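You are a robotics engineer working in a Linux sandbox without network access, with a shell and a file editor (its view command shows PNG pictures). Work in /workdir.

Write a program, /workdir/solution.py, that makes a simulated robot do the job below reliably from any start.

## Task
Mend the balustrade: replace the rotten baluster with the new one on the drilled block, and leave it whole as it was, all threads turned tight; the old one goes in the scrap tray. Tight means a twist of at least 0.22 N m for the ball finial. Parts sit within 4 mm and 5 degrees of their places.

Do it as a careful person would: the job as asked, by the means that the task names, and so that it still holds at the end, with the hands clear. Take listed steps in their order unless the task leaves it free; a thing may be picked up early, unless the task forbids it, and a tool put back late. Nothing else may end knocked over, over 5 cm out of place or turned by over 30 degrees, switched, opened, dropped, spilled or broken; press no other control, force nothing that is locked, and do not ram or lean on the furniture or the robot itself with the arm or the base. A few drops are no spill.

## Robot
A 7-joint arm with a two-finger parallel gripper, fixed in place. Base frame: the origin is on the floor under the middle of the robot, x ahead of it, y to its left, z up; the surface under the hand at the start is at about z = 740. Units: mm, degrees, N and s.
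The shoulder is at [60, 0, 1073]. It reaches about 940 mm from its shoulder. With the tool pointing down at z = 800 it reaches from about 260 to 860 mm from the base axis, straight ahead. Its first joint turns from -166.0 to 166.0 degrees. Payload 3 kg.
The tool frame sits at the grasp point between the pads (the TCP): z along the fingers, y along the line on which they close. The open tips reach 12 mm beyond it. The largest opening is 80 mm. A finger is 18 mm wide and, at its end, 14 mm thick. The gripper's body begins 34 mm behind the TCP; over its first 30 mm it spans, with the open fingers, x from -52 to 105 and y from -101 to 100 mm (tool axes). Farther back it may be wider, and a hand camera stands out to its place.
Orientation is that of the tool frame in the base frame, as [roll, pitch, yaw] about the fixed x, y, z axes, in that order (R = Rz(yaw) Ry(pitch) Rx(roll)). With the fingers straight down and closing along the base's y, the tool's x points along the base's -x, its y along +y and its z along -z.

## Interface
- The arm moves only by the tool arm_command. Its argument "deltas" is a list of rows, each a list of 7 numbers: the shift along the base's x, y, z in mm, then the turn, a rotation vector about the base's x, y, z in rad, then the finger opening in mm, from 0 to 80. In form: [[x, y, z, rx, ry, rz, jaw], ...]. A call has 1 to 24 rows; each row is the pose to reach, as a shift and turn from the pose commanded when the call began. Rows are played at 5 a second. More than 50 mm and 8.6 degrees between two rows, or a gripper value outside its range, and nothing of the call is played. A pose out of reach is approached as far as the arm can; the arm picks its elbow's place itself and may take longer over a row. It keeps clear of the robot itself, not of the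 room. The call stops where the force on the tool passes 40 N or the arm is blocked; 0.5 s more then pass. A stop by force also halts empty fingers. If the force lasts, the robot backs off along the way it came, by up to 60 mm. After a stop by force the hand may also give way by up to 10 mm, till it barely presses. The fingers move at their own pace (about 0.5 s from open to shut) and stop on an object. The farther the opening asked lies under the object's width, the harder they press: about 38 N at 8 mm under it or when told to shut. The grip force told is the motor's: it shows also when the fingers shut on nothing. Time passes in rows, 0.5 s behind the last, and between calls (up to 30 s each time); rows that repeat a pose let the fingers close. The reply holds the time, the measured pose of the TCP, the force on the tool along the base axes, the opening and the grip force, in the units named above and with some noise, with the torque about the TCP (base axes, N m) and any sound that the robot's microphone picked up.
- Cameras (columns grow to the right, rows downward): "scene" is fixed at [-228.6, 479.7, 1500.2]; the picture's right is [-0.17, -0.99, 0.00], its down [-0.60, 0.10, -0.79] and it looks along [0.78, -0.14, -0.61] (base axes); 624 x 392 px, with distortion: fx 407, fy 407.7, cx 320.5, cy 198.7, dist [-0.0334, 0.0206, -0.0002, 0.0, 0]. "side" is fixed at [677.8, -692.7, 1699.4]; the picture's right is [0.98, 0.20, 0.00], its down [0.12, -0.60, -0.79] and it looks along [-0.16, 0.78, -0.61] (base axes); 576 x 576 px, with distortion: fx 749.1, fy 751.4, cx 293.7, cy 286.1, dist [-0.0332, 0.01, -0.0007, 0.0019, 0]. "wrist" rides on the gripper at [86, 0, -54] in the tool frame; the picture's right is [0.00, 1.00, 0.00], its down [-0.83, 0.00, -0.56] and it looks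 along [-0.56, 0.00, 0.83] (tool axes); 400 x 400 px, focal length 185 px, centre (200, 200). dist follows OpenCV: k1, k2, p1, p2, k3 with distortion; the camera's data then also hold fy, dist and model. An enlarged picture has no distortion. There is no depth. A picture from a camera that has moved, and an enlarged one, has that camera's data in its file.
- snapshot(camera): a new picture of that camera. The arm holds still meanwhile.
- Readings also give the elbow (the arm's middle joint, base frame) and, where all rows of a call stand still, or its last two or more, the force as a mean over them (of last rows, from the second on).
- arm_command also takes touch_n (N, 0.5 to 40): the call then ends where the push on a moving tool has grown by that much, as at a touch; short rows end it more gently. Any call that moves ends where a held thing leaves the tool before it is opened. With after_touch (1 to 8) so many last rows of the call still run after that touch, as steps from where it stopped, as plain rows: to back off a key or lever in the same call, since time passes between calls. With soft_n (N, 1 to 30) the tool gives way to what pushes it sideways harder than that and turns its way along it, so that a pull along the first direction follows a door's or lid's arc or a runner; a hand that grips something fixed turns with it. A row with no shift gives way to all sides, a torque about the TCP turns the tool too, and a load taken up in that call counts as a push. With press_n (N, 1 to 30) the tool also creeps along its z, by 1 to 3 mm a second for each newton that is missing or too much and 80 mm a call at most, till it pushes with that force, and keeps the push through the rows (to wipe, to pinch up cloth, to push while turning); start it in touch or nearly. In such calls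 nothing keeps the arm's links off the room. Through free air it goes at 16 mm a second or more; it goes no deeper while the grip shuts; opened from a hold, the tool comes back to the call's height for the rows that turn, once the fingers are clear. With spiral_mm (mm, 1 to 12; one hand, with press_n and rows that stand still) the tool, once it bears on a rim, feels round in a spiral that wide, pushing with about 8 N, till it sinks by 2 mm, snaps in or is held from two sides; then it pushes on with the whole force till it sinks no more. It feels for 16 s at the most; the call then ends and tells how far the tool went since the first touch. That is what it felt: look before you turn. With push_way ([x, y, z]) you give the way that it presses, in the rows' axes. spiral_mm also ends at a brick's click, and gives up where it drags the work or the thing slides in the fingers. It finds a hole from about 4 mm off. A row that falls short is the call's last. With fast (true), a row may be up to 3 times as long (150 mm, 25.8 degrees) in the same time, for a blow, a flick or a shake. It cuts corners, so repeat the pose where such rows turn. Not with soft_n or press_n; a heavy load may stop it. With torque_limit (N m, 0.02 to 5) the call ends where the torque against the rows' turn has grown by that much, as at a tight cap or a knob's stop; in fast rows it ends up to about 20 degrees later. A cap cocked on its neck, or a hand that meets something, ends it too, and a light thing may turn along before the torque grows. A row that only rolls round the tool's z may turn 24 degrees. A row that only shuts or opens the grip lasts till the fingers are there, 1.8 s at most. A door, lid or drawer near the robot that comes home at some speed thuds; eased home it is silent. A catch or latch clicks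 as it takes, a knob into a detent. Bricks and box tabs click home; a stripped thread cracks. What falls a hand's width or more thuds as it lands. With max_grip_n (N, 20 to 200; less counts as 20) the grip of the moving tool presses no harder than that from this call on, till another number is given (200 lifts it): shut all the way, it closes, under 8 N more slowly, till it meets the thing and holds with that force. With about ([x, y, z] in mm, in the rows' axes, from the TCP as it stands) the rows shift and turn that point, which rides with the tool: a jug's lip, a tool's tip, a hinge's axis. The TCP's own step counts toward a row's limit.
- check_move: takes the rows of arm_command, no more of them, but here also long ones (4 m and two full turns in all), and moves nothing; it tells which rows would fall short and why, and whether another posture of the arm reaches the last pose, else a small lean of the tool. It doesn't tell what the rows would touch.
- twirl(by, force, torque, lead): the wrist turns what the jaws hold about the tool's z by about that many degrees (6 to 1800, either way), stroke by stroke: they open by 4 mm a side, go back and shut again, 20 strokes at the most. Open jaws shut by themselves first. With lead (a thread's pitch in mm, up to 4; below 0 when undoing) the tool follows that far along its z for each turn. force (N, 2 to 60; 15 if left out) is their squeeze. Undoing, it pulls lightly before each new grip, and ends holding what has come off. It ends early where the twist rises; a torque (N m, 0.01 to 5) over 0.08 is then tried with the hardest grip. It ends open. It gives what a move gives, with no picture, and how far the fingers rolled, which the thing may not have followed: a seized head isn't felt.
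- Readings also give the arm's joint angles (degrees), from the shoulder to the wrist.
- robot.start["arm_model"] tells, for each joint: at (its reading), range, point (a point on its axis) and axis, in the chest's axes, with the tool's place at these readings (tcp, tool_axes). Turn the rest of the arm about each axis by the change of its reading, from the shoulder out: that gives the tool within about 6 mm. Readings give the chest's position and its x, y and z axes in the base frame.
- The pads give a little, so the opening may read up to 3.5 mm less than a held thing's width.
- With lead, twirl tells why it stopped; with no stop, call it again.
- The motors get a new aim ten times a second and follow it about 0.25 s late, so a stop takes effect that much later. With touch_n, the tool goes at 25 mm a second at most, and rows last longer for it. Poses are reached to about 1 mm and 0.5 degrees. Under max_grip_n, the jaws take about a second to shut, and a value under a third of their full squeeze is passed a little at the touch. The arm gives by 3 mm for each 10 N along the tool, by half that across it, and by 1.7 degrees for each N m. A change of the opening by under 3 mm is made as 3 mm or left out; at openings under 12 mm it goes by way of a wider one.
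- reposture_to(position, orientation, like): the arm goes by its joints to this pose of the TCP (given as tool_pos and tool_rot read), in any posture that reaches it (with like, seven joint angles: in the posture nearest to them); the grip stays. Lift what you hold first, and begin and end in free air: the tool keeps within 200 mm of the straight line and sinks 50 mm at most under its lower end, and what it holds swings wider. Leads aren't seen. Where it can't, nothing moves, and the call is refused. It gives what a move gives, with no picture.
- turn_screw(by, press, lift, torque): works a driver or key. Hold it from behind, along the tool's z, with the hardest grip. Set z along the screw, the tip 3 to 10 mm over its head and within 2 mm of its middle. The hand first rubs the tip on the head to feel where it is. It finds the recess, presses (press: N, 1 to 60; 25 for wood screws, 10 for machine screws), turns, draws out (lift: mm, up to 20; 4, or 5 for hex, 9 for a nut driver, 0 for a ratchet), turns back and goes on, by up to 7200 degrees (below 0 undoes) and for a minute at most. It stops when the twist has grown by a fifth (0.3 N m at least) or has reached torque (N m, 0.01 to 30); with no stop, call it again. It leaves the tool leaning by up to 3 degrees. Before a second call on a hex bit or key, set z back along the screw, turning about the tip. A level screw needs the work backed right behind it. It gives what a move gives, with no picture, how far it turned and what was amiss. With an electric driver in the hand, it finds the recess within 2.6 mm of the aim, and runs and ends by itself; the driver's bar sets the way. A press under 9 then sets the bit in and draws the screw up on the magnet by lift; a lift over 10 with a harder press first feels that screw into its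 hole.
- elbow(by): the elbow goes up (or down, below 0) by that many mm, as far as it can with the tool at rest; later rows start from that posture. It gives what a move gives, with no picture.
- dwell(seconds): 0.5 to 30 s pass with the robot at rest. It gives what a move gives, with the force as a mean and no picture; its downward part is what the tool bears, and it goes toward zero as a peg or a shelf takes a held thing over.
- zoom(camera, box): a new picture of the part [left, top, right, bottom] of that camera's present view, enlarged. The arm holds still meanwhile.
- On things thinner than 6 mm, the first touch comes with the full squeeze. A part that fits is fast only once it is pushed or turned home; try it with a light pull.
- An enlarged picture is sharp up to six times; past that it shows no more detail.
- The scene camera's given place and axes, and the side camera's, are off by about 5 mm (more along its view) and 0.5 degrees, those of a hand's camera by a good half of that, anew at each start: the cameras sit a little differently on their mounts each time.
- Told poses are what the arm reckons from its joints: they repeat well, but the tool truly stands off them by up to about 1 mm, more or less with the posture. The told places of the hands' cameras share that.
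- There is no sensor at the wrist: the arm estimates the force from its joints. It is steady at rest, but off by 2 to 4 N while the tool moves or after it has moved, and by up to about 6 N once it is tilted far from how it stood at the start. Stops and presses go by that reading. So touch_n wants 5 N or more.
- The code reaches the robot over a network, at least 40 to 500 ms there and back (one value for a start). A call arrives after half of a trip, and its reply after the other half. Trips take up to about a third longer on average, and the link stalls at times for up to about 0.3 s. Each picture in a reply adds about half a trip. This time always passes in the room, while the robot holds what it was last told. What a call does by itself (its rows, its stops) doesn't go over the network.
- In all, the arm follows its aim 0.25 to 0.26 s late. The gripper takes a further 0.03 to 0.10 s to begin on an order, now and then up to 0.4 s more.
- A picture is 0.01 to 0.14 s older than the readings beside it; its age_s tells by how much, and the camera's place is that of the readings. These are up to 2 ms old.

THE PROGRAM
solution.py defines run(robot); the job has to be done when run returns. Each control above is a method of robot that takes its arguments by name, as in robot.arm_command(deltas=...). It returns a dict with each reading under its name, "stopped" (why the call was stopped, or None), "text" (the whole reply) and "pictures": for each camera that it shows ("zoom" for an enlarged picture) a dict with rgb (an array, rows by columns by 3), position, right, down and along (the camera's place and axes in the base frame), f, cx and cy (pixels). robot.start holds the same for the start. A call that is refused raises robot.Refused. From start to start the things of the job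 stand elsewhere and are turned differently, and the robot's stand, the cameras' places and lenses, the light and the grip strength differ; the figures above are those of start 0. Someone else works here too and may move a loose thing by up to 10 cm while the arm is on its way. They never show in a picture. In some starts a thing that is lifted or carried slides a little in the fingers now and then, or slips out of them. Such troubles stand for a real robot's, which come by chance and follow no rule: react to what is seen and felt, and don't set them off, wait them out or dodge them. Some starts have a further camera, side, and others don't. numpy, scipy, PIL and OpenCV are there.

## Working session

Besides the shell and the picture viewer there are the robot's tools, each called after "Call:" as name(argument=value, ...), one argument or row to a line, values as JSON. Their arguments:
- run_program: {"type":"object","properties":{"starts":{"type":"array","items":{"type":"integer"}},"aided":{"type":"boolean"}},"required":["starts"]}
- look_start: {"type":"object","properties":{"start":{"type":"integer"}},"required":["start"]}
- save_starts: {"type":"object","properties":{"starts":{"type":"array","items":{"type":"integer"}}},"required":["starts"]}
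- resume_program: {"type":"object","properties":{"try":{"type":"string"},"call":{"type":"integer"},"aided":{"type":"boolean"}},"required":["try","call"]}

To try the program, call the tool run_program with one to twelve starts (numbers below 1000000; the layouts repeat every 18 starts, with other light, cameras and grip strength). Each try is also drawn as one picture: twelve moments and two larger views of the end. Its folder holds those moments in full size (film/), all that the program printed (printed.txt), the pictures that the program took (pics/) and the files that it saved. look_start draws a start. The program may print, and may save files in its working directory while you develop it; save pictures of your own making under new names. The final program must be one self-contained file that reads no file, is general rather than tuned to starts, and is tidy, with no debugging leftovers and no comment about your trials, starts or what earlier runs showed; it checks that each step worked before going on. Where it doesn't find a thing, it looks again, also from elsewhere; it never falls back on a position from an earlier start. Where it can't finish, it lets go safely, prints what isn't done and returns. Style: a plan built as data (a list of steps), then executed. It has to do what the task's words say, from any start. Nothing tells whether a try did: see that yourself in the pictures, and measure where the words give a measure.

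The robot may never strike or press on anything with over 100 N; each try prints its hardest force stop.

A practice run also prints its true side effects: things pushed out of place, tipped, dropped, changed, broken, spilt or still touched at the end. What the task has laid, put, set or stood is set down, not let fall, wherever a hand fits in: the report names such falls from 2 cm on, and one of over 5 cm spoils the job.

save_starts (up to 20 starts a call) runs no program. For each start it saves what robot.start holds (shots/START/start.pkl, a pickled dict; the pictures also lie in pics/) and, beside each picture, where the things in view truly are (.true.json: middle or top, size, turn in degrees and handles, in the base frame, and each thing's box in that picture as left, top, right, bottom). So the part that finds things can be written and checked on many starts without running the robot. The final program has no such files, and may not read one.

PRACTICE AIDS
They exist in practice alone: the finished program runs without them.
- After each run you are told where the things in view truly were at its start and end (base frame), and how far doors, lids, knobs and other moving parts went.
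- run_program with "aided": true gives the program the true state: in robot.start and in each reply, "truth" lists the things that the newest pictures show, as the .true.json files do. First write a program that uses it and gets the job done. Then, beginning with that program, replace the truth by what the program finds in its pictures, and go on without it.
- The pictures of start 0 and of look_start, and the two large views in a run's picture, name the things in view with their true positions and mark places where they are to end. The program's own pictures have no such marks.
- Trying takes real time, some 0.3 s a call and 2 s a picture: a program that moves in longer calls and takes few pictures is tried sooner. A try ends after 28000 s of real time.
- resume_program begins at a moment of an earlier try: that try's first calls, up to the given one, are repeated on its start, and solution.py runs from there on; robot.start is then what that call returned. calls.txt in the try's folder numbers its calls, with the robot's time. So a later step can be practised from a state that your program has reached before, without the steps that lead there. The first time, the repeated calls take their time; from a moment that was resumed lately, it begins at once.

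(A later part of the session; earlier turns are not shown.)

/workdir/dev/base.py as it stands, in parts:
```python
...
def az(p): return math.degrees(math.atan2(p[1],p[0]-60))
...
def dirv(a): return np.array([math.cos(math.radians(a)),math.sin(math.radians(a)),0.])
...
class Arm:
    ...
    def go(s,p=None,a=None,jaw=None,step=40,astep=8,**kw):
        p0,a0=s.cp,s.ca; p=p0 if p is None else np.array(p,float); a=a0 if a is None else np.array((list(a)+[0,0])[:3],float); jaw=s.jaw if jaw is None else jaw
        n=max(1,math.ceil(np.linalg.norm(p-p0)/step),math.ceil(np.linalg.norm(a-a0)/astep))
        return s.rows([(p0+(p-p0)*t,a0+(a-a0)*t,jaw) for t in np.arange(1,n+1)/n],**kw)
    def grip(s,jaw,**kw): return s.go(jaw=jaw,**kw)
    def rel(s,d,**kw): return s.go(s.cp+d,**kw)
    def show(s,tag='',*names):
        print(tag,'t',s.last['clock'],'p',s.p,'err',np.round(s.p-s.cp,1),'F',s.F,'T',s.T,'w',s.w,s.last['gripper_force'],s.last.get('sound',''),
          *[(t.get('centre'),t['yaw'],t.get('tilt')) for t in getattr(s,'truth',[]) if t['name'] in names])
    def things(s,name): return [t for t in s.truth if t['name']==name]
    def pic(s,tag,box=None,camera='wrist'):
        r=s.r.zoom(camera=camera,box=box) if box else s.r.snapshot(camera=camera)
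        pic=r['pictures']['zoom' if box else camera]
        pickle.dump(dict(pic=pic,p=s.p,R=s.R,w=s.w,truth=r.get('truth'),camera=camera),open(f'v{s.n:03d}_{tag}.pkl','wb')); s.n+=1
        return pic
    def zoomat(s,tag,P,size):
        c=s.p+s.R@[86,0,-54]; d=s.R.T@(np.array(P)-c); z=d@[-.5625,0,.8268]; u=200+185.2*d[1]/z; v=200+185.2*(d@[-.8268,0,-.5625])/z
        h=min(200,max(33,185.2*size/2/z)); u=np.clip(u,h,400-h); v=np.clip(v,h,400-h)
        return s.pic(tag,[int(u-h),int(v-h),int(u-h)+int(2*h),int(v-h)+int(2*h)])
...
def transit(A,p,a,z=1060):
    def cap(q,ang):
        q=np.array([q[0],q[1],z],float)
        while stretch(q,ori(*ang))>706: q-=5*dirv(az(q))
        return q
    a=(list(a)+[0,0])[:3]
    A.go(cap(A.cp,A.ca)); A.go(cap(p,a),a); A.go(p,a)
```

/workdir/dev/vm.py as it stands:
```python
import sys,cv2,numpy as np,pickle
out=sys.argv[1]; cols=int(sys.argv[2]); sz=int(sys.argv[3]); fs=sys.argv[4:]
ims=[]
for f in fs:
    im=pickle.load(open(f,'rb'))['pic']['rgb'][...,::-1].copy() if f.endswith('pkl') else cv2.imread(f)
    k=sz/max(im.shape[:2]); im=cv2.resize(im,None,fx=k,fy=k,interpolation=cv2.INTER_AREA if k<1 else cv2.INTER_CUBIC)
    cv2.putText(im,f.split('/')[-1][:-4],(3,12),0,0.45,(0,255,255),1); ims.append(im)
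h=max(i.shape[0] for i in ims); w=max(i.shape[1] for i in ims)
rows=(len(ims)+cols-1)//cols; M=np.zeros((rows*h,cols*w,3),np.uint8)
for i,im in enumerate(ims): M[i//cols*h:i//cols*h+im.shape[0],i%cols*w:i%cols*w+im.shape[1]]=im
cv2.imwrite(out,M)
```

View /workdir/dev/m.png

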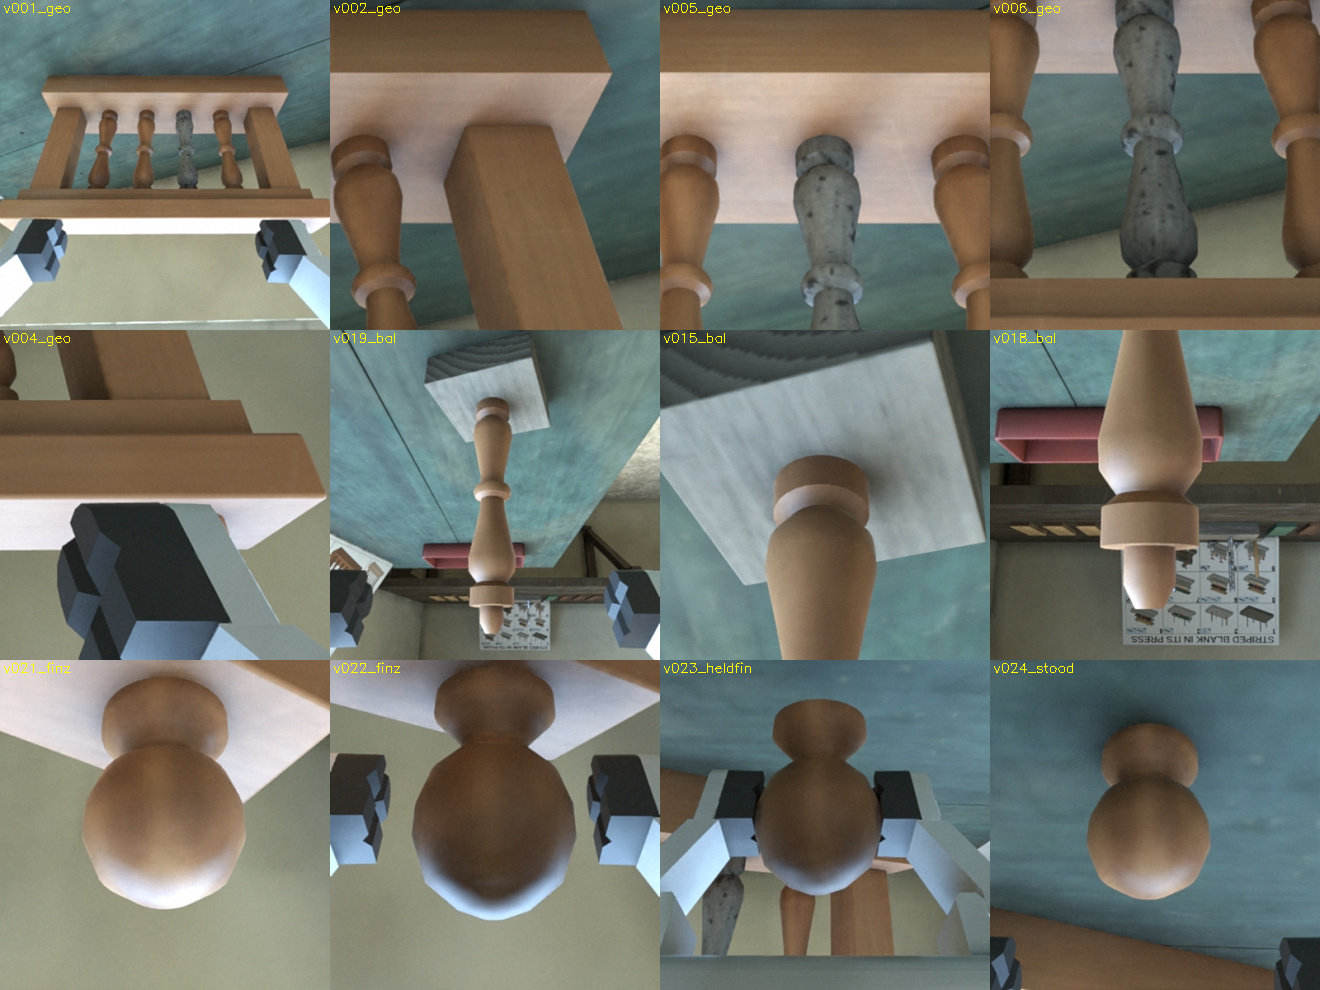

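```bash
cd /workdir; cat > dev/e5.py <<'E'
def run(robot):
    A=Arm(robot); A.show('at'); print(A.q, robot.start['elbow'])
    for cam in ('scene','side'):
        c=robot.snapshot(camera=cam)['pictures'][cam]
        d=np.array([380,330,880])-c['position']; z=d@c['along']; u=c['cx']+c['f']*(d@c['right'])/z; v=c['cy']+c['f']*(d@c['down'])/z; h=c['f']*300/z
        A.pic(cam,[int(u-h),int(v-h*.7),int(u+h),int(v+h*.7)],cam)
E
cat dev/base.py dev/e5.py > solution.py
```

```text
(no output)
```

Call:
resume_program(
  try="007_start7",
  call=95,
  aided=true,
)

```text
start 7: the program ran to its end; ended at 198 s after 4 calls; force stops 0; side effects: grille finial is still touched; grille baluster is still touched; picture: runs/008_start7/film.png
truly, at the start (base frame, mm): balustrade sill middle [600.0, 488.0, 846.0], turned -70.0 degrees; baluster middle [573.0, 565.0, 841.0], turned -70.0 degrees; baluster middle [358.0, 276.0, 829.0], turned -29.0 degrees; baluster middle [609.0, 463.0, 841.0], turned -70.0 degrees; baluster middle [627.0, 412.0, 841.0], turned -70.0 degrees; drilled rail middle [600.0, 488.0, 913.0], turned -70.0 degrees; handrail middle [600.0, 488.0, 931.0], turned -70.0 degrees; ball finial middle [555.0, 615.0, 965.0], turned -70.0 degrees; ball finial middle [645.0, 361.0, 965.0], turned -70.0 degrees; rotten baluster middle [591.0, 514.0, 841.0], turned -70.0 degrees; scrap tray top [41.0, 677.0, 744.0], turned -45.0 degrees
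truly, at the end (base frame, mm): balustrade sill middle [599.0, 487.0, 846.0], turned -71.0 degrees; baluster middle [572.0, 564.0, 841.0], turned -71.0 degrees; baluster middle [358.0, 276.0, 829.0], turned -29.0 degrees; baluster middle [607.0, 462.0, 841.0], turned -71.0 degrees; baluster middle [625.0, 411.0, 841.0], turned -71.0 degrees; drilled rail middle [599.0, 487.0, 913.0], turned -71.0 degrees; handrail middle [599.0, 487.0, 931.0], turned -71.0 degrees; ball finial middle [431.0, 430.0, 765.0], turned -76.0 degrees; ball finial middle [643.0, 360.0, 965.0], turned -71.0 degrees; rotten baluster middle [590.0, 513.0, 841.0], turned -71.0 degrees; scrap tray top [41.0, 677.0, 744.0], turned -45.0 degrees; drilled block middle [358.0, 276.0, 752.0], turned -29.0 degrees; cramp wedge middle [699.0, 105.0, 752.0], turned 45.0 degrees
at t 196.5 p [430.9 430.9 771.9] err [0. 0. 0.] F [-0.1 -0.3  1. ] T [-0.05  0.1  -0.14] w 32.8 31.0 
[46.3, 33.3, 0.7, 131.0, -13.6, -1.3, 11.4] [227.0, 175.9, 1291.9]
```

```bash
cd /workdir; d=$(ls -d runs/* | tail -1); python3 dev/vm.py dev/m.png 2 600 $d/v*.pkl
```

```text
(no output)
```

View /workdir/dev/m.png

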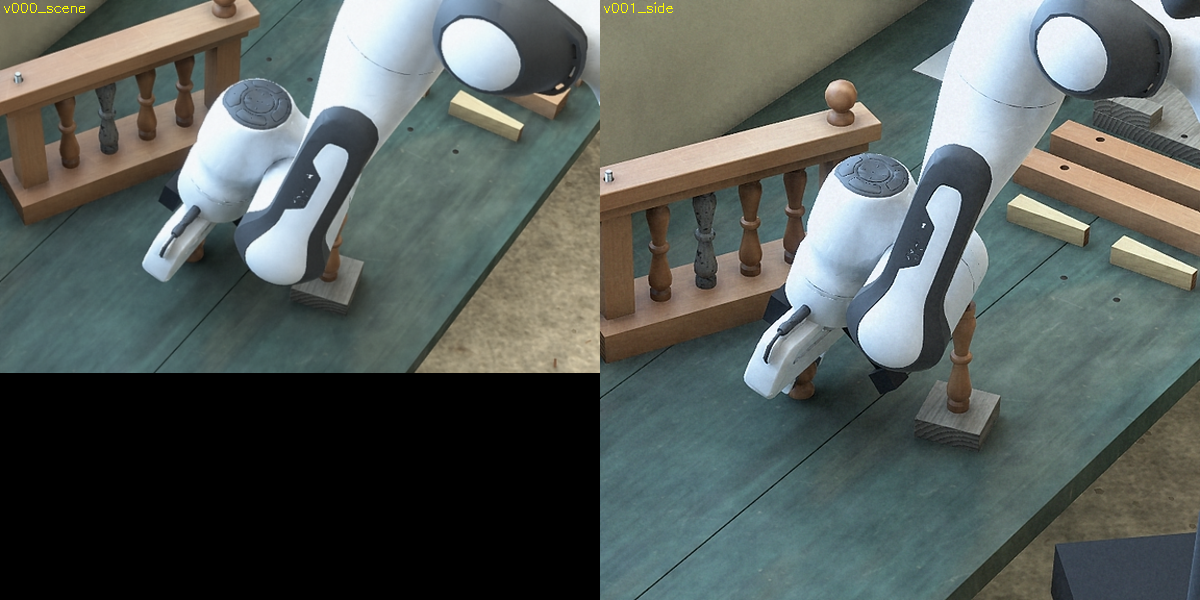

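```bash
cd /workdir; mkdir -p src; cat > src/10_geometry.py <<'E'
import math

import cv2
import numpy as np
from scipy import ndimage
from scipy.spatial.transform import Rotation

# ---------------------------------------------------------------- geometry

UP = np.array([0.0, 0.0, 1.0])
TOOL_DOWN = np.diag([-1.0, 1.0, -1.0])
SHOULDER = np.array([60.0, 0.0, 1073.0])
BENCH_Z = 740.0


def vec(*xyz):
    return np.array(xyz, float)


def unit(v):
    return v / max(np.linalg.norm(v), 1e-9)


def wrap(angle, middle=0.0, period=360.0):
    return (angle - middle + period / 2) % period - period / 2 + middle


def heading(angle):
    return vec(math.cos(math.radians(angle)), math.sin(math.radians(angle)), 0)


def bearing(v):
    return math.degrees(math.atan2(v[1], v[0]))


def azimuth(point):
    return bearing(point - SHOULDER)


def turn(rotvec):
    return Rotation.from_rotvec(rotvec).as_matrix()


def yawed(angle):
    return turn(UP * math.radians(angle))


def swing(a, b):
    """The smallest rotation that takes direction a to direction b."""
    axis = np.cross(a, b)
    return turn(unit(axis) * math.atan2(np.linalg.norm(axis), a @ b))


def angle_between(a, b):
    return math.degrees(math.atan2(np.linalg.norm(np.cross(a, b)), a @ b))


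def tool_axes(angles):
    """Tool axes for (yaw, lean, roll). At zero the fingers point down; lean tips them along yaw."""
    yaw, lean, roll = angles
    return Rotation.from_euler("ZYX", [yaw, -lean, roll], degrees=True).as_matrix() @ TOOL_DOWN


def tool_angles(axes, near_yaw):
    yaw, pitch, roll = Rotation.from_matrix(axes @ TOOL_DOWN).as_euler("ZYX", degrees=True)
    return vec(wrap(yaw, near_yaw), -pitch, roll)


class Box:
    """A block with rounded edges."""

    def __init__(self, low, high, rounding=0.5):
        self.low, self.high, self.rounding = vec(*low), vec(*high), rounding

    def edges(self, eye, spacing):
        middle, half = (self.low + self.high) / 2, (self.high - self.low) / 2
        core = half - self.rounding
        eye, axes, found = eye - middle, np.eye(3), []
        for k in range(3):
            i, j = (k + 1) % 3, (k + 2) % 3
            count = max(2, int(2 * half[k] / spacing))
            run = np.outer(np.linspace(-1, 1, count) * max(core[k] - 2, 0), axes[k])
            for si in (-1, 1):
                for sj in (-1, 1):
                    facing = int(si * eye[i] > half[i]) + int(sj * eye[j] > half[j])
                    if facing == 0:
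                        continue
                    corner = si * core[i] * axes[i] + sj * core[j] * axes[j]
                    out = unit(si * axes[i] + sj * axes[j])
                    if facing == 1:
                        normal = unit(np.cross(axes[k], eye - corner))
                        out = normal * np.sign(normal @ out)
                    weight = 1.0 if facing == 1 else 0.5 / max(1.0, self.rounding)
                    found.append(edge_rows(middle + corner + self.rounding * out + run, axes[k], weight))
        return found

    def blocks(self, points, eye):
        inset = 0.3 + 0.35 * self.rounding
        ray = eye - points
        ray[np.abs(ray) < 1e-9] = 1e-9
        a, b = (self.low + inset - points) / ray, (self.high - inset - points) / ray
        enter, leave = np.minimum(a, b).max(1), np.maximum(a, b).min(1)
        return (leave > np.maximum(enter, 0)) & (enter < 1)

    def fill(self, spacing):
        lines = [np.linspace(a, b, int((b - a) / spacing) + 2) for a, b in zip(self.low, self.high)]
        return np.stack(np.meshgrid(*lines), -1).reshape(-1, 3)


class Lathe:
    """A turned solid about an upright axis; the profile lists (radius, height) from the foot up."""

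    def __init__(self, profile, x=0.0):
        self.profile, self.origin = np.array(profile, float), vec(x, 0, 0)

    def edges(self, eye, spacing):
        eye = eye - self.origin
        rho, towards = math.hypot(eye[0], eye[1]) + 1e-9, math.atan2(eye[1], eye[0])
        rings = np.vstack([[0, self.profile[0, 1]], self.profile, [0, self.profile[-1, 1]]])
        steps = np.diff(rings, axis=0)
        lengths = np.linalg.norm(steps, axis=1)
        normals = np.c_[steps[:, 1], -steps[:, 0]] / lengths[:, None]
        found = []
        for (r, z), (dr, dz), (nr, nz), length in zip(rings, steps, normals, lengths):
            cosine = (r - nz * (eye[2] - z) / nr) / rho if nr > 1e-6 else 2
            if abs(cosine) < 1:
                count = max(1, round(length / spacing))
                s = (np.arange(count) + 0.5) / count
                for phi in (towards + math.acos(cosine), towards - math.acos(cosine)):
                    out = vec(math.cos(phi), math.sin(phi), 0)
                    points = np.outer(r + s * dr, out) + np.outer(z + s * dz, UP)
                    found.append(edge_rows(self.origin + points, unit(dr * out + dz * UP), 1.0))
        for (r, z), below, above in zip(rings[1:-1], normals, normals[1:]):
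            if below[0] * above[1] - below[1] * above[0] <= 0:
                continue
            phi = np.linspace(0, 2 * math.pi, max(10, int(2 * math.pi * r / spacing)), endpoint=False)
            seen = sum((n[0] * (rho * np.cos(phi) - r) + n[1] * (eye[2] - z) > 0) * 1 for n in (below, above))
            weight = np.where(seen == 1, 1.0, np.where((seen == 2) & (below @ above < 0.4), 0.5, 0.0))
            found.append(circle_rows(self.origin + z * UP, r, phi + towards, weight)[weight > 0])
        return found

    def blocks(self, points, eye):
        start, ray = points - self.origin, eye - points
        a = (ray[:, :2] ** 2).sum(1) + 1e-9
        b = (ray[:, :2] * start[:, :2]).sum(1)
        root = b * b - a * ((start[:, :2] ** 2).sum(1) - self.profile[:, 0].max() ** 2)
        hit = np.zeros(len(points), bool)
        near = np.flatnonzero(root > 0)
        ends = np.clip((-b[near, None] + np.sqrt(root[near, None]) * [-1, 1]) / a[near, None], 0, 1)
        s = ends[:, :1] + np.diff(ends) * np.linspace(0, 1, 24)
        path = start[near, None] + s[..., None] * ray[near, None]
        radius = np.interp(path[..., 2], self.profile[:, 1], self.profile[:, 0], left=0, right=0)
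        inside = (path[..., 2] > self.profile[0, 1] + 0.2) & (path[..., 2] < self.profile[-1, 1] - 0.2)
        hit[near] = (inside & (np.hypot(path[..., 0], path[..., 1]) < radius - 0.3)).any(1)
        return hit

    def fill(self, spacing):
        heights = np.linspace(self.profile[0, 1], self.profile[-1, 1], int(np.ptp(self.profile[:, 1]) / spacing) + 2)
        radii = np.interp(heights, self.profile[:, 1], self.profile[:, 0])
        ring = np.array([heading(a) for a in range(0, 360, 45)] + [vec(0, 0, 0)])
        return self.origin + np.concatenate([r * ring + z * UP for r, z in zip(radii, heights)])


class Hole:
    """The mouth of a drilled hole in a face that looks up (side 1) or down (side -1)."""

    def __init__(self, x, z, radius, side=1):
        self.centre, self.radius, self.side = vec(x, 0, z), radius, side

    def edges(self, eye, spacing):
        if (eye[2] - self.centre[2]) * self.side <= 0:
            return []
        return [circle_rows(self.centre, self.radius, np.linspace(0, 2 * math.pi, 20, endpoint=False), 1.0)]

    def blocks(self, points, eye):
        return np.zeros(len(points), bool)

    def fill(self, spacing):
        return self.centre[None]


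def edge_rows(points, tangents, weights):
    """Edge samples as rows of point, tangent and weight."""
    rows = np.empty((len(points), 7))
    rows[:, :3], rows[:, 3:6], rows[:, 6] = points, tangents, weights
    return rows


def circle_rows(centre, radius, phi, weights):
    c, s = np.cos(phi), np.sin(phi)
    return edge_rows(centre + radius * np.c_[c, s, 0 * c], np.c_[-s, c, 0 * c], weights)


class Body:
    """A rigid thing: solids in its own frame, with that frame's origin and axes in the base frame."""

    def __init__(self, name, solids, origin=(0, 0, 0), axes=None):
        self.name, self.solids = name, solids
        self.origin, self.axes = vec(*origin), np.eye(3) if axes is None else axes

    def world(self, local):
        return self.origin + np.asarray(local, float) @ self.axes.T

    def local(self, world):
        return (world - self.origin) @ self.axes

    def pose(self):
        return self.origin.copy(), self.axes.copy()

    def put(self, origin, axes):
        self.origin, self.axes = origin.copy(), axes.copy()

    def yaw(self):
        return bearing(self.axes[:, 0])

    def tilt(self):
        return angle_between(self.axes[:, 2], UP)

    def edges(self, eye, spacing):
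        eye = self.local(eye)
        rows = np.vstack([np.zeros((0, 7))] + [e for s in self.solids for e in s.edges(eye, spacing)])
        return edge_rows(self.world(rows[:, :3]), rows[:, 3:6] @ self.axes.T, rows[:, 6])

    def blocks(self, points, eye):
        points, eye = self.local(points), self.local(eye)
        return np.any([s.blocks(points, eye) for s in self.solids], axis=0)

    def fill(self, spacing):
        return self.world(np.vstack([s.fill(spacing) for s in self.solids]))


def move_together(bodies, pivot, shift, rotation):
    for body in bodies:
        body.put(pivot + shift + rotation @ (body.origin - pivot), rotation @ body.axes)


E
cat > src/20_parts.py <<'E'
# ---------------------------------------------------------------- the parts (mm)

STUD_X = (-135.0, 135.0)
SOCKET_X = (-81.0, -27.0, 27.0, 81.0)
SILL_TOP, POST_TOP, STUD_TOP = 36.0, 166.0, 211.0
SHOULDER_Z, TIP_Z = 65.0, 77.5          # a baluster's shoulders and tenon tips, from its middle
FINIAL_FOOT = 28.5                      # from the middle of the ball down to the finial's foot
THREAD_PITCH, THREAD_DEPTH = 1.25, 7.5

HALF_BALUSTER = [(10.5, 2), (7, 5), (8.5, 15), (13, 42), (12, 48), (8.5, 54), (11.5, 56), (11.5, 65),
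                 (6, 65.01), (6, 70), (3.3, TIP_Z)]
BALUSTER = [Lathe([(r, -z) for r, z in HALF_BALUSTER[::-1]] + HALF_BALUSTER)]
FINIAL = [Lathe([(14, -FINIAL_FOOT), (14, -22), (7, -18)]
                + [(17 * math.cos(a), 17 * math.sin(a)) for a in np.radians(np.linspace(-66, 85, 9))])]
SILL = ([Box((-165, -42.5, 0), (165, 42.5, SILL_TOP))]
        + [Box((x - 17, -17, SILL_TOP), (x + 17, 17, POST_TOP)) for x in STUD_X]
        + [Lathe([(4, POST_TOP), (4, STUD_TOP - 1.5), (2.8, STUD_TOP)], x) for x in STUD_X]
        + [Hole(x, SILL_TOP, 6.5) for x in SOCKET_X])
DRILLED_RAIL = ([Box((-160, -19, -7), (160, 19, 7))]
                + [Hole(x, 7, 5) for x in STUD_X] + [Hole(x, 7, 6.5) for x in SOCKET_X])
HANDRAIL = [Box((-172.5, -25, -11), (172.5, 25, 11), 2.0)] + [Hole(x, 11, 5) for x in STUD_X]
BLOCK = [Box((-35, -35, 0), (35, 35, 24))]
TRAY = ([Box((-60, y - 3, 0), (60, y + 3, 30), 2.0) for y in (-102, 102)]
        + [Box((x - 3, -105, 0), (x + 3, 105, 30), 2.0) for x in (-57, 57)])


def hand_body(position, axes, opening):
    """What of the gripper hides things from its own camera."""
    solids = [Box((-40, -110, -110), (35, 110, -32))]
    for side in (-1, 1):
        for x, (y0, y1), (z0, z1) in ((11, (-1.5, 16), (-14, 14)), (13, (3, 24), (-24, -5)), (14, (8, 34), (-40, -16))):
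            ys = sorted((side * (opening / 2 + y0), side * (opening / 2 + y1)))
            solids.append(Box((-x, ys[0], z0), (x, ys[1], z1)))
    return Body("hand", solids, position, axes)


E
cat > src/30_vision.py <<'E'
# ---------------------------------------------------------------- pictures

class Mount:
    """How far a camera truly sits from its told place, in the camera's own axes."""

    def __init__(self):
        self.shift, self.rotation = np.zeros(3), np.eye(3)


class View:
    """One picture with its camera."""

    def __init__(self, picture, mount, hand=None):
        self.mount, self.hand = mount, hand
        self.told_eye = vec(*picture["position"])
        self.told_axes = Rotation.from_matrix(np.array([picture[k] for k in ("right", "down", "along")]).T).as_matrix()
        self.f, self.centre = float(picture["f"]), vec(picture["cx"], picture["cy"]) - 0.5
        self.rgb = np.ascontiguousarray(picture["rgb"], np.uint8)
        if picture.get("dist") is not None:
            lens, plain = (np.array([[self.f, 0, self.centre[0]], [0, fy, self.centre[1]], [0, 0, 1]])
                           for fy in (picture.get("fy", self.f), self.f))
            self.rgb = cv2.undistort(self.rgb, lens, np.array(picture["dist"], float), None, plain)
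        r, g, b = np.log(cv2.GaussianBlur(self.rgb.astype(np.float32), (0, 0), 0.8) + 10).transpose(2, 0, 1)
        self.colour = np.dstack([(r + g + b) / 3, r - g, g - b])
        self.size = vec(self.rgb.shape[1], self.rgb.shape[0])

    @property
    def eye(self):
        return self.told_eye + self.told_axes @ self.mount.shift

    @property
    def axes(self):
        return self.told_axes @ self.mount.rotation

    def project(self, points):
        local = (points - self.eye) @ self.axes
        depth = np.maximum(local[..., 2], 1e-3)
        return self.centre + self.f * local[..., :2] / depth[..., None], depth

    def shows(self, points, margin=2):
        pixels, depth = self.project(points)
        return (depth > 20) & np.all((pixels > margin) & (pixels < self.size - 1 - margin), -1)

    def sample(self, image, pixels):
        return cv2.remap(image, pixels.astype(np.float32), None, cv2.INTER_LINEAR, borderMode=cv2.BORDER_REPLICATE)

    def outline(self, bodies, others):
        """The samples of the bodies' edges that this picture should show."""
        eye = self.eye
        spacing = max(2.0, 7 * np.linalg.norm(bodies[0].origin - eye) / self.f)
        rows = np.vstack([body.edges(eye, spacing) for body in bodies])
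        rows = rows[self.shows(rows[:, :3], 4)]
        for body in bodies + others + ([self.hand] if self.hand else []):
            if len(rows):
                rows = rows[~body.blocks(rows[:, :3], eye)]
        return rows


class EdgeSearch:
    """How strong the picture's edges are across each sample of a model's outline."""

    STEPS = 48

    def __init__(self, view, rows, pivot, reach):
        points, self.weight = rows[:, :3], rows[:, 6]
        pixels, depth = view.project(points)
        tangent = view.project(points + 0.1 * rows[:, 3:6])[0] - pixels
        tangent /= np.linalg.norm(tangent, axis=1, keepdims=True) + 1e-9
        normal = tangent[:, ::-1] * [1, -1]
        pixel = depth / view.f
        self.noise = np.hypot(0.15, 0.45 * pixel)
        self.step = np.maximum(reach / self.STEPS, pixel / 3)
        offsets = np.arange(-self.STEPS, self.STEPS + 1) * (self.step / pixel)[:, None]
        across = pixels[:, None] + offsets[..., None] * normal[:, None]
        gap = np.maximum(1.0, self.step / pixel)[:, None, None] * normal[:, None]
        change = sum(view.sample(view.colour, across + gap + k * tangent[:, None])
                     - view.sample(view.colour, across - gap + k * tangent[:, None]) for k in (-2, 0, 2)) / 3
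        self.strength = np.linalg.norm(change * [1.0, 1.6, 1.0], axis=2)

        local = (points - view.eye) @ view.axes
        by_local = np.c_[normal, -(normal * local[:, :2]).sum(1) / local[:, 2]]
        by_world = by_local @ view.axes.T
        self.by_body = np.c_[by_world, np.cross(points - pivot, by_world)]
        self.by_mount = -np.c_[by_local, np.cross(local, by_local)]

    def peaks(self, count=4):
        """The strongest edges across each sample: their offsets in mm and how much they count."""
        s = self.strength
        height = np.where((s[:, 1:-1] > s[:, :-2]) & (s[:, 1:-1] >= s[:, 2:]), s[:, 1:-1], 0)
        index = np.argsort(-height, axis=1)[:, :count]
        before, top, after = (np.take_along_axis(s, index + k, 1) for k in range(3))
        between = np.clip(0.5 * (before - after) / np.minimum(before - 2 * top + after, -1e-9), -1, 1)
        height = np.take_along_axis(height, index, 1)
        return (index + 1 + between - self.STEPS) * self.step[:, None], height ** 2 / (height ** 2 + 0.06 ** 2)

    def score(self, changes):
        """For each change of pose, how well the outline would lie on edges."""
        worth = ndimage.maximum_filter1d(self.strength / (self.strength + 0.12), 5, axis=1)
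        worth -= worth.mean(1, keepdims=True)
        keep = np.arange(0, len(worth), 1 + len(worth) // 250)
        index = np.rint(changes @ self.by_body[keep].T / self.step[keep]).astype(int) + self.STEPS
        return (worth[keep, np.clip(index, 0, 2 * self.STEPS)] * self.weight[keep]).sum(1)


def fit(views, bodies, others, spread, search=True, mount=None):
    """Move the bodies together until their outlines lie on the edges in the pictures.

    spread is how far the pose may be off: mm along, then degrees about, the first body's axes.
    With mount, that camera's seat is corrected too. Returns the share of the outline that was seen.
    """
    lead, others = bodies[0], [b for b in others if b not in bodies]
    sigma = np.r_[spread[:3], np.radians(spread[3:]), (3.0,) * 3, (0.006,) * 3] + 1e-7
    if mount is None:
        sigma[6:] = 1e-7
    frame = np.kron(np.eye(2), lead.axes)
    extent = np.linalg.norm(lead.fill(200) - lead.origin, axis=1).max()
    widest = max(3.0, 1.3 * (sigma[:3].max() + extent * sigma[3:6].max()))
    total, seen = np.zeros(12), 0.0
    for stage, reach in enumerate((widest, min(widest, 5.0), 3.0, 2.0)):
        outlines = [(view, view.outline(bodies, others)) for view in views]
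        searches = [EdgeSearch(view, rows, lead.origin, reach) for view, rows in outlines if len(rows) > 5]
        if not searches:
            return 0.0
        change = np.zeros(12)
        if stage == 0 and search:
            random, width = np.random.default_rng(0), sigma[:6]
            for _ in range(4):
                tried = change[:6] + np.vstack([np.zeros(6), random.uniform(-1, 1, (2500, 6))]) * width
                change[:6] = tried[np.argmax(sum(s.score(tried @ frame.T) for s in searches))]
                width = width * 0.45
        slopes = np.vstack([np.c_[s.by_body @ frame, s.by_mount * (mount is not None)] for s in searches])
        offsets, worth = (np.vstack(x) for x in zip(*(s.peaks() for s in searches)))
        noise, weight = (np.concatenate([getattr(s, k) for s in searches]) for k in ("noise", "weight"))
        for blur in np.geomspace(reach / 3, reach / 12, 8):
            miss = offsets - (slopes @ change)[:, None]
            share = worth * np.exp(-0.5 * miss ** 2 / (blur ** 2 + 2 * noise[:, None] ** 2))
            share /= share.sum(1, keepdims=True) + 0.15
            w = 0.2 * weight / noise ** 2
            normal = (slopes.T * (w * share.sum(1))) @ slopes + np.diag(sigma ** -2.0)
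            pull = slopes.T @ (w * (share * offsets).sum(1)) - total / sigma ** 2
            change = sigma * np.linalg.solve(normal * np.outer(sigma, sigma), pull * sigma)
        total += change
        motion = frame @ change[:6]
        move_together(bodies, lead.origin.copy(), motion[:3], turn(motion[3:]))
        if mount is not None:
            mount.shift = mount.shift + mount.rotation @ change[6:9]
            mount.rotation = mount.rotation @ turn(change[9:])
        on_edge = (np.abs(miss) < 0.3 + 2 * noise[:, None]) & (worth > 0.3)
        seen = (weight * on_edge.any(1)).sum() / (weight.sum() + 3)
    return seen


E
cat > dev/util.py <<'E'
import glob,pickle,sys,json
src=''.join(open(f).read() for f in sorted(glob.glob('/workdir/src/[1-9]*.py')))
exec(compile(src,'solution','exec'))
np.set_printoptions(precision=2,suppress=True,linewidth=200)
def load(f,mount):
    d=pickle.load(open(f,'rb')); v=View(d['pic'],mount,hand_body(d['p'],d['R'],d['w']) if d['camera']=='wrist' else None); v.d=d; return v
def draw(v,bodies,others=[],k=2,crop=None):
    im=cv2.resize(v.rgb[...,::-1],None,fx=k,fy=k,interpolation=cv2.INTER_CUBIC)
    rows=v.outline(bodies,[o for o in others if o not in bodies]); px=(v.project(rows[:,:3])[0]+.5)*k-.5
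    for p,w in zip(px,rows[:,6]): cv2.circle(im,(int(p[0]*16),int(p[1]*16)),16,(0,255,0) if w==1 else (255,0,255),-1,cv2.LINE_AA,4)
    return im
def sheet(ims,cols,out='/workdir/dev/m.png'):
    h=max(i.shape[0] for i in ims); w=max(i.shape[1] for i in ims)
    rows=(len(ims)+cols-1)//cols; M=np.zeros((rows*h,cols*w,3),np.uint8)
    for i,im in enumerate(ims): M[i//cols*h:i//cols*h+im.shape[0],i%cols*w:i%cols*w+im.shape[1]]=im
    cv2.imwrite(out,M)
def assembly(x,y,yaw):
    s=Body('sill',SILL,(x,y,740),yawed(yaw)); A=s.axes
    return [s,Body('dr',DRILLED_RAIL,s.world((0,0,173)),A),Body('hr',HANDRAIL,s.world((0,0,191)),A)]+[Body('b',BALUSTER,s.world((x,0,101)),A) for x in SOCKET_X]+[Body('f',FINIAL,s.world((x,0,202+FINIAL_FOOT)),A) for x in STUD_X]
E
cat > dev/g1.py <<'E'
from util import *
import time
m=Mount(); d='../runs/007_start7/'
V={int(f.split('/')[-1][1:4]):load(f,m) for f in glob.glob(d+'v*.pkl')}
B=assembly(600,488,-70.4)
t=time.time()
print(fit([V[i] for i in (0,1,2,3,4,5,6,8,9,11,12,20,21)],B,[],(1,1,0,0,0,.5),mount=m),time.time()-t)
print(fit([V[i] for i in (0,1,2,3,4,5,6,8,9,11,12,20,21)],B,[],(1,1,0,0,0,.5),mount=m),B[0].origin,B[0].yaw(),m.shift,np.degrees(Rotation.from_matrix(m.rotation).as_rotvec()))
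nb=[Body('b',BALUSTER,(358,276,829)),Body('bl',BLOCK,(358,276,740),yawed(-29))]
print(fit([V[i] for i in range(14,20)],nb,[],(3,3,2,0,0,2)),nb[0].origin)
print(fit([V[21],V[22]],[B[-2]],B,(3,3,2,0,0,0)),B[-2].origin)
sheet([draw(V[2],B,k=1.5),draw(V[4],B,k=1.5),draw(V[22],B,k=1.5),draw(V[16],nb,k=1.5),draw(V[17],nb,k=1.5),draw(V[18],nb,k=1.5)],3)
E
cd dev; python3 g1.py
```

```text
0.9394508483357078 1.4720256328582764
0.9397059775921248 [598.93 489.75 740.  ] -70.40314473728925 [ 2.17  2.42 -0.04] [-0.04  0.04  0.07]
0.9301191765980499 [355.82 276.4  827.8 ]
0.7864077669902912 [552.58 615.82 972.07]
```

View /workdir/dev/m.png

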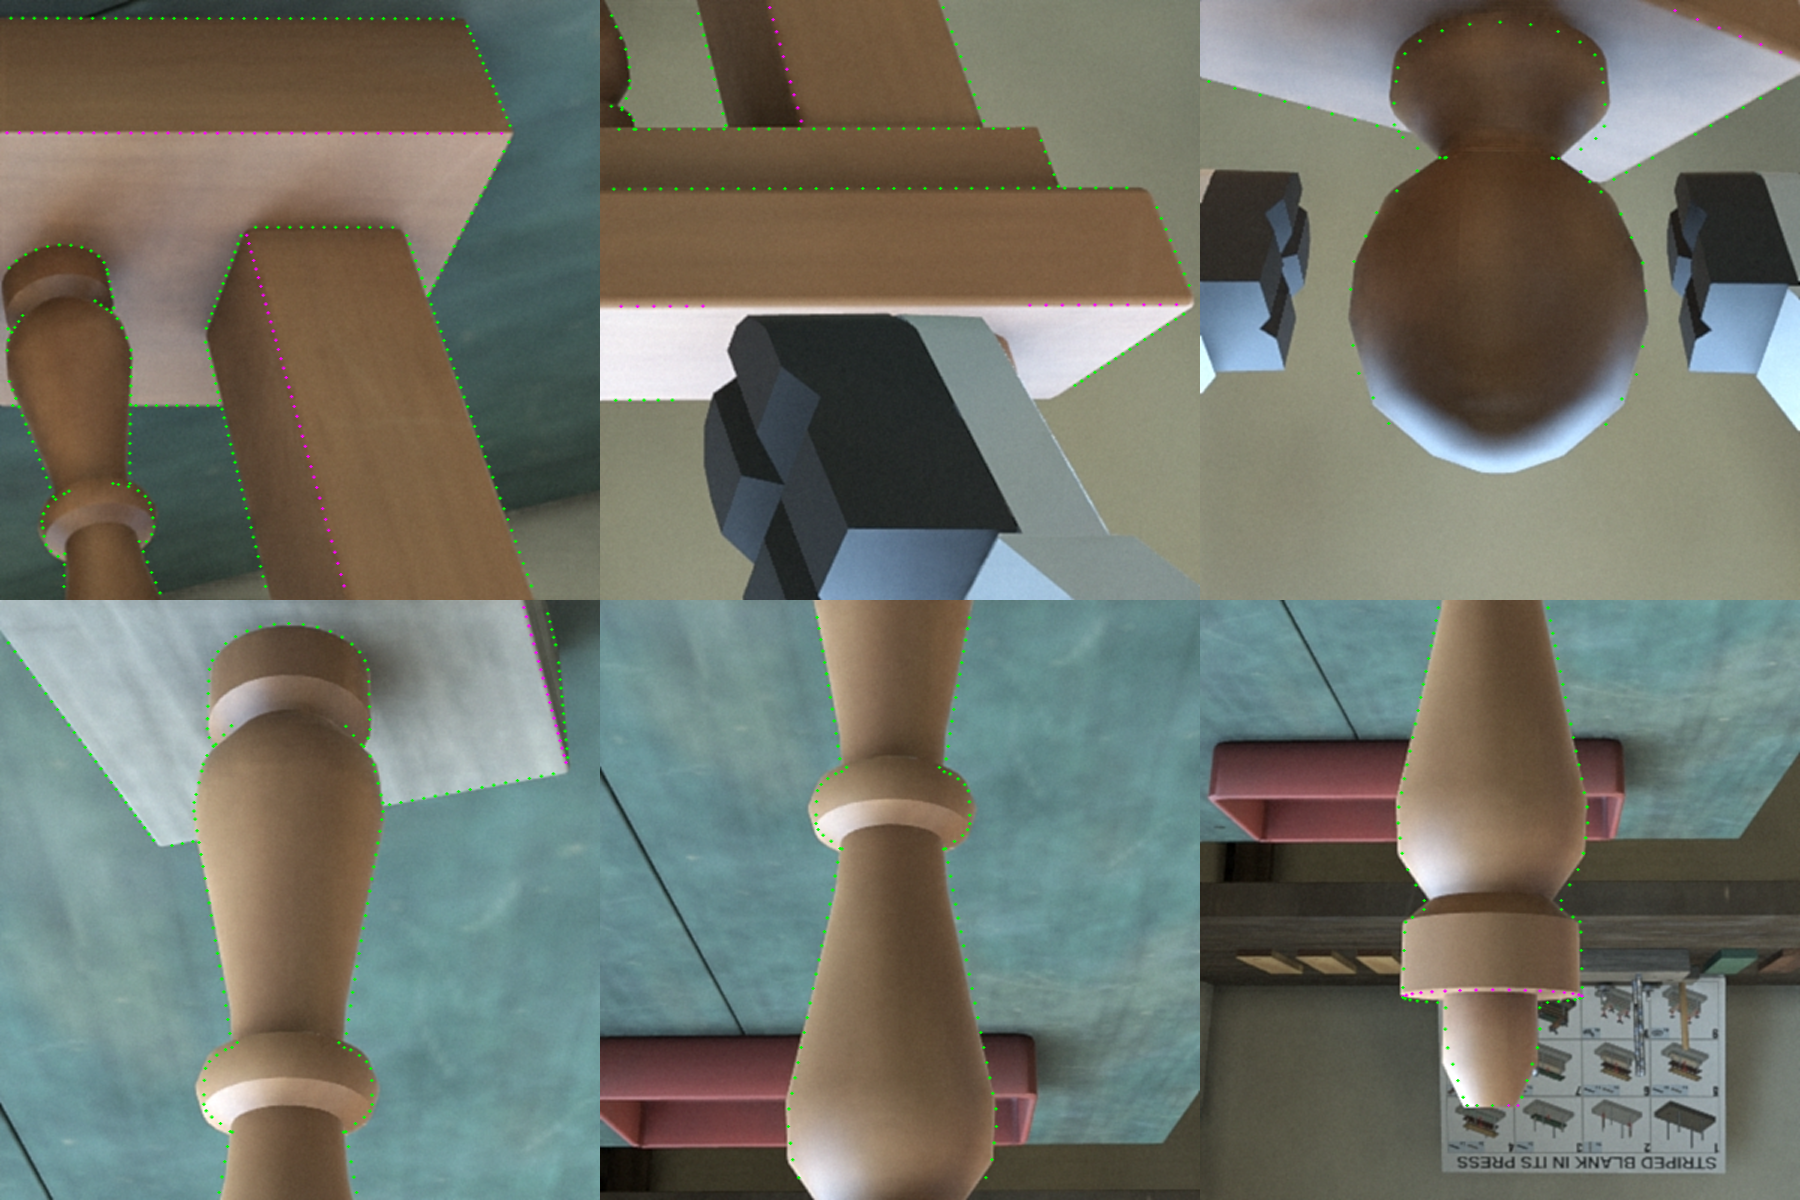

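```bash
cd /workdir; sed -i 's/Box((-40, -110, -110), (35, 110, -32))/Box((-40, -110, -110), (17, 110, -33))/' src/20_parts.py; cat > dev/g2.py <<'E'
from util import *
m=Mount(); d='../runs/007_start7/'
V={int(f.split('/')[-1][1:4]):load(f,m) for f in glob.glob(d+'v*.pkl')}
def cost(groups):
    c=[]
    for views,b,o in groups:
        for v in views:
            rows=b.edges(v.eye,0.7); rows=rows[v.shows(rows[:,:3],4)]; rows=rows[~b.blocks(rows[:,:3],v.eye)]; rows=rows[~v.hand.blocks(rows[:,:3],v.eye)]
            off,w=EdgeSearch(v,rows,b.origin,1.5).peaks(2)
            e=np.where(w>.3,np.abs(off),9).min(1); c.append(np.minimum(e,.7)**1.5)
    return np.concatenate(c).mean()
def opt(P,make,groups,fixed):
    P=np.array(P,float)
    def setp(P):
        s=make(P)
        for _,b,_ in groups: b.solids=s
    for st in (.6,.4,.25,.15,.1):
        setp(P)
        for v,b,o in groups: fit(v,[b],o,(1,1,1,1,1,0),search=False)
        best=cost(groups)
        for rep in range(2):
          for i in range(len(P)):
            for j in (0,1):
                if (i,j) in fixed: continue
                for sg in (1,-1):
                    Q=P.copy(); Q[i,j]+=sg*st
                    if np.any(np.diff(Q[:,1])<=0): continue
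                    setp(Q); c=cost(groups)
                    if c<best: best,P=c,Q; break
        print(st,best,flush=True)
    setp(P); print(P.round(1).tolist())
nb=Body('b',BALUSTER,(358,276,829)); fit([V[i] for i in range(15,19)],[nb],[],(3,3,2,0,0,0))
mk=lambda P:[Lathe([(r,-z) for r,z in P[::-1]]+[tuple(p) for p in P])]
opt([(11,.5),(10,2.5),(6.7,5),(8.2,15),(12.8,42),(12.3,48),(7.8,54),(11.3,56),(11.3,65),(6,65.01),(6,70),(5.2,74),(3.5,77.5)],mk,[([V[i] for i in (16,17,18)],nb,[])],{(8,1),(9,1),(12,1)})
G=[]
for i,p in ((21,(555,615,970.5)),(22,(555,615,970.5)),(23,V[23].d['p']),(27,(645,361,970.5))):
    b=Body('f',FINIAL,p); print(fit([V[i]],[b],[],(4,4,4,0,0,0)),b.origin); G.append(([V[i]],b,[]))
opt([(14,-28.5),(14,-23),(7,-17)]+[(17*math.cos(a),17*math.sin(a)) for a in np.radians([-60,-36,-12,12,36,60,84])],lambda P:[Lathe(P)],G,{(5,0),(6,0),(9,1)})
sheet([draw(V[i],[nb],k=1.25) for i in (17,18)]+[draw(g[0][0],[g[1]],k=1.25) for g in G],3)
E
cd dev; (python3 g2.py > g2.txt 2>&1 &) ; cd ..; cat > dev/e6.py <<'E'
def run(robot):
    A=Arm(robot); Z=np.array([0,0,1.])
    sill=A.things('balustrade sill')[0]; S=np.array(sill['centre']); S[2]=0; sy=-70.7; ex=dirv(sy); ey=dirv(sy+90)
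    def T(n): 
        t=A.things(n)[0]; return np.array(t['centre']),t['yaw']
    for name,zt,w,spot,syaw,h in (('handrail',931,50,np.array([215,520,751.]),-45,22),('drilled rail',920,38,np.array([590,180,754.]),-45,14)):
        c=T(name)[0]; c[2]=zt+(3 if w==50 else 1); yaw=wrap(sy,az(c)+45,180)
        A.jaw=78; transit(A,c+Z*60,(yaw,0)); A.pic('rail'); A.zoomat('rail',c+dirv(yaw)*-135,80); A.zoomat('rail',c+dirv(yaw)*135,80); A.zoomat('rail',c,130)
        A.go(c); A.grip(w-10); A.show('grip',name); A.pic('held')
        for k in range(5): A.rel(Z*10,step=5); A.show('up',name)
        A.pic('held')
        spot[2]=740+h/2+(c[2]-(931 if w==50 else 913))
        transit(A,spot+Z*8,(wrap(syaw,az(spot)+45,180),0),1020); A.pic('held')
        A.rel(-Z*14,touch_n=6); A.show('set',name); A.grip(78); A.rel(Z*60); A.pic('laid'); A.show('laid',name)
    transit(A,S-ey*100+Z*1020,(sy+90,0)); A.pic('open')
    for x in (-135,-27,135): A.zoomat('open',S+ex*x+Z*925,90)
    c=T('rotten baluster')[0]; c[2]=895
    yaw=wrap(sy+90,az(c),180); A.jaw=40
    A.go(c+Z*60,(yaw,0)); A.pic('rot'); A.go(c); A.pic('rot'); A.grip(15); A.show('grip','rotten baluster')
    for k in range(4): A.rel(Z*6,step=3); A.show('up','rotten baluster')
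    A.rel(Z*30); A.pic('rot'); A.zoomat('rot',c*[1,1,0]+Z*790,90)
E
cat dev/base.py dev/e6.py > solution.py
```

```text
(no output)
```

Call:
resume_program(
  try="007_start7",
  call=150,
  aided=true,
)

```text
start 7: the program ran to its end; ended at 363 s after 67 calls; force stops 0; side effects: grille rotten is still touched; picture: runs/009_start7/film.png
truly, at the start (base frame, mm): balustrade sill middle [600.0, 488.0, 846.0], turned -70.0 degrees; baluster middle [573.0, 565.0, 841.0], turned -70.0 degrees; baluster middle [358.0, 276.0, 829.0], turned -29.0 degrees; baluster middle [609.0, 463.0, 841.0], turned -70.0 degrees; baluster middle [627.0, 412.0, 841.0], turned -70.0 degrees; drilled rail middle [600.0, 488.0, 913.0], turned -70.0 degrees; handrail middle [600.0, 488.0, 931.0], turned -70.0 degrees; ball finial middle [555.0, 615.0, 965.0], turned -70.0 degrees; ball finial middle [645.0, 361.0, 965.0], turned -70.0 degrees; rotten baluster middle [591.0, 514.0, 841.0], turned -70.0 degrees; scrap tray top [41.0, 677.0, 744.0], turned -45.0 degrees
truly, at the end (base frame, mm): balustrade sill middle [601.0, 487.0, 846.0], turned -71.0 degrees; baluster middle [574.0, 564.0, 841.0], turned -71.0 degrees; baluster middle [358.0, 276.0, 829.0], turned -29.0 degrees; baluster middle [610.0, 462.0, 841.0], turned -71.0 degrees; baluster middle [627.0, 411.0, 841.0], turned -71.0 degrees; drilled rail middle [591.0, 179.0, 761.0], turned -45.0 degrees; handrail middle [215.0, 521.0, 751.0], turned -45.0 degrees; ball finial middle [435.0, 433.0, 763.0], turned -76.0 degrees; ball finial middle [381.0, 518.0, 763.0], turned 2.0 degrees; rotten baluster middle [592.0, 513.0, 894.0], turned -71.0 degrees; scrap tray top [41.0, 677.0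, 744.0], turned -45.0 degrees; drilled block middle [358.0, 276.0, 752.0], turned -29.0 degrees
 37.1  ([215.0, 521.0, 751.0], -45.0, 0)
laid t 319.7 p [215.4 520.2 813.6] err [ 0.2  0.2 -0.2] F [0.7 0.2 0.9] T [-0.14  0.19 -0.01] w 78.0 0.0  ([215.0, 521.0, 751.0], -45.0, 0)
grip t 329.5 p [601.1 488.6 920.7] err [ 0.1  0.6 -0.3] F [ 0.2 -1.2  0.2] T [0.11 0.16 0.17] w 37.6 34.8  ([601.0, 488.0, 913.0], -71.0, 0)
up t 330.9 p [601.  488.3 931. ] err [0.  0.3 0. ] F [ 1.  -0.8  0.1] T [ 0.16  0.06 -0.01] w 37.6 35.1  ([601.0, 487.0, 923.0], -71.0, 0)
up t 332.0 p [601.  488.2 940.9] err [ 0.   0.2 -0.1] F [ 1.4 -0.5 -0.7] T [-0.07  0.13 -0.01] w 37.6 35.8  ([601.0, 488.0, 933.0], -71.0, 0)
up t 333.1 p [600.8 488.4 950.4] err [-0.2  0.4 -0.6] F [ 0.2 -0.6 -0.6] T [0.04 0.08 0.03] w 37.6 34.4  ([601.0, 488.0, 943.0], -71.0, 0)
up t 334.2 p [601.2 488.3 960.8] err [ 0.2  0.3 -0.2] F [ 0.4  0.8 -0.7] T [0.03 0.09 0.02] w 37.6 35.0  ([601.0, 488.0, 953.0], -71.0, 0)
up t 335.3 p [601.2 488.6 971.1] err [0.2 0.6 0.1] F [ 0.5  0.4 -0.7] T [-0.11  0.24 -0.04] w 37.6 35.0  ([601.0, 488.0, 964.0], -71.0, 0)
stopped None [0.4 0.3 6.8] ['hardest press of base, trunk or arm so far: 40 N', 'stops so far: 1']
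stopped stopped in row 1: the force on the tool changed by as much as was asked; the commanded pose now lies on the row's line, as far along as the tool got [-0.2  0.3 13.8] ['hardest press of base, trunk or arm so far: 40 N', 'stops so far: 1', "stopped in row 1: the force on the tool changed by as much as was asked; the commanded pose now lies on the row's line, as far along as the tool got"]
set t 342.6 p [590.2 180.6 769.6] err [0. 0. 0.] F [ 0.  -1.4  1.6] T [0.25 0.4  0.25] w 37.6 35.0  ([591.0, 179.0, 761.0], -45.0, 5)
laid t 344.8 p [590.1 180.  829.3] err [-0.1 -0.6 -0.3] F [-0.8 -0.8 -0.3] T [ 0.24 -0.16  0.16] w 77.6 0.1  ([591.0, 179.0, 761.0], -45.0, 5)
grip t 357.3 p [591.5 512.5 895.1] err [-0.5 -0.5  0.1] F [ 0.7 -1.3  1. ] T [0.15 0.06 0.03] w 24.0 30.2  ([592.0, 512.0, 841.0], -71.0, 1)
up t 358.4 p [591.6 512.6 900.9] err [-0.4 -0.4 -0.1] F [-0.2 -0.9 -0.6] T [ 0.04  0.14 -0.07] w 24.0 31.1  ([592.0, 512.0, 846.0], -71.0, 1)
up t 359.5 p [591.6 512.8 906.8] err [-0.4 -0.2 -0.2] F [ 0.  -0.8 -0.2] T [ 0.2   0.18 -0.01] w 24.0 30.6  ([592.0, 512.0, 852.0], -71.0, 1)
up t 360.6 p [591.6 512.6 912.7] err [-0.4 -0.4 -0.3] F [ 0.4 -0.7  0.5] T [-0.01  0.18  0.15] w 24.0 30.6  ([592.0, 512.0, 858.0], -71.0, 1)
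up t 361.7 p [591.7 512.6 919.3] err [-0.3 -0.4  0.3] F [ 0.5 -0.5  0. ] T [0.04 0.26 0.03] w 24.0 30.5  ([592.0, 512.0, 865.0], -71.0, 1)
```

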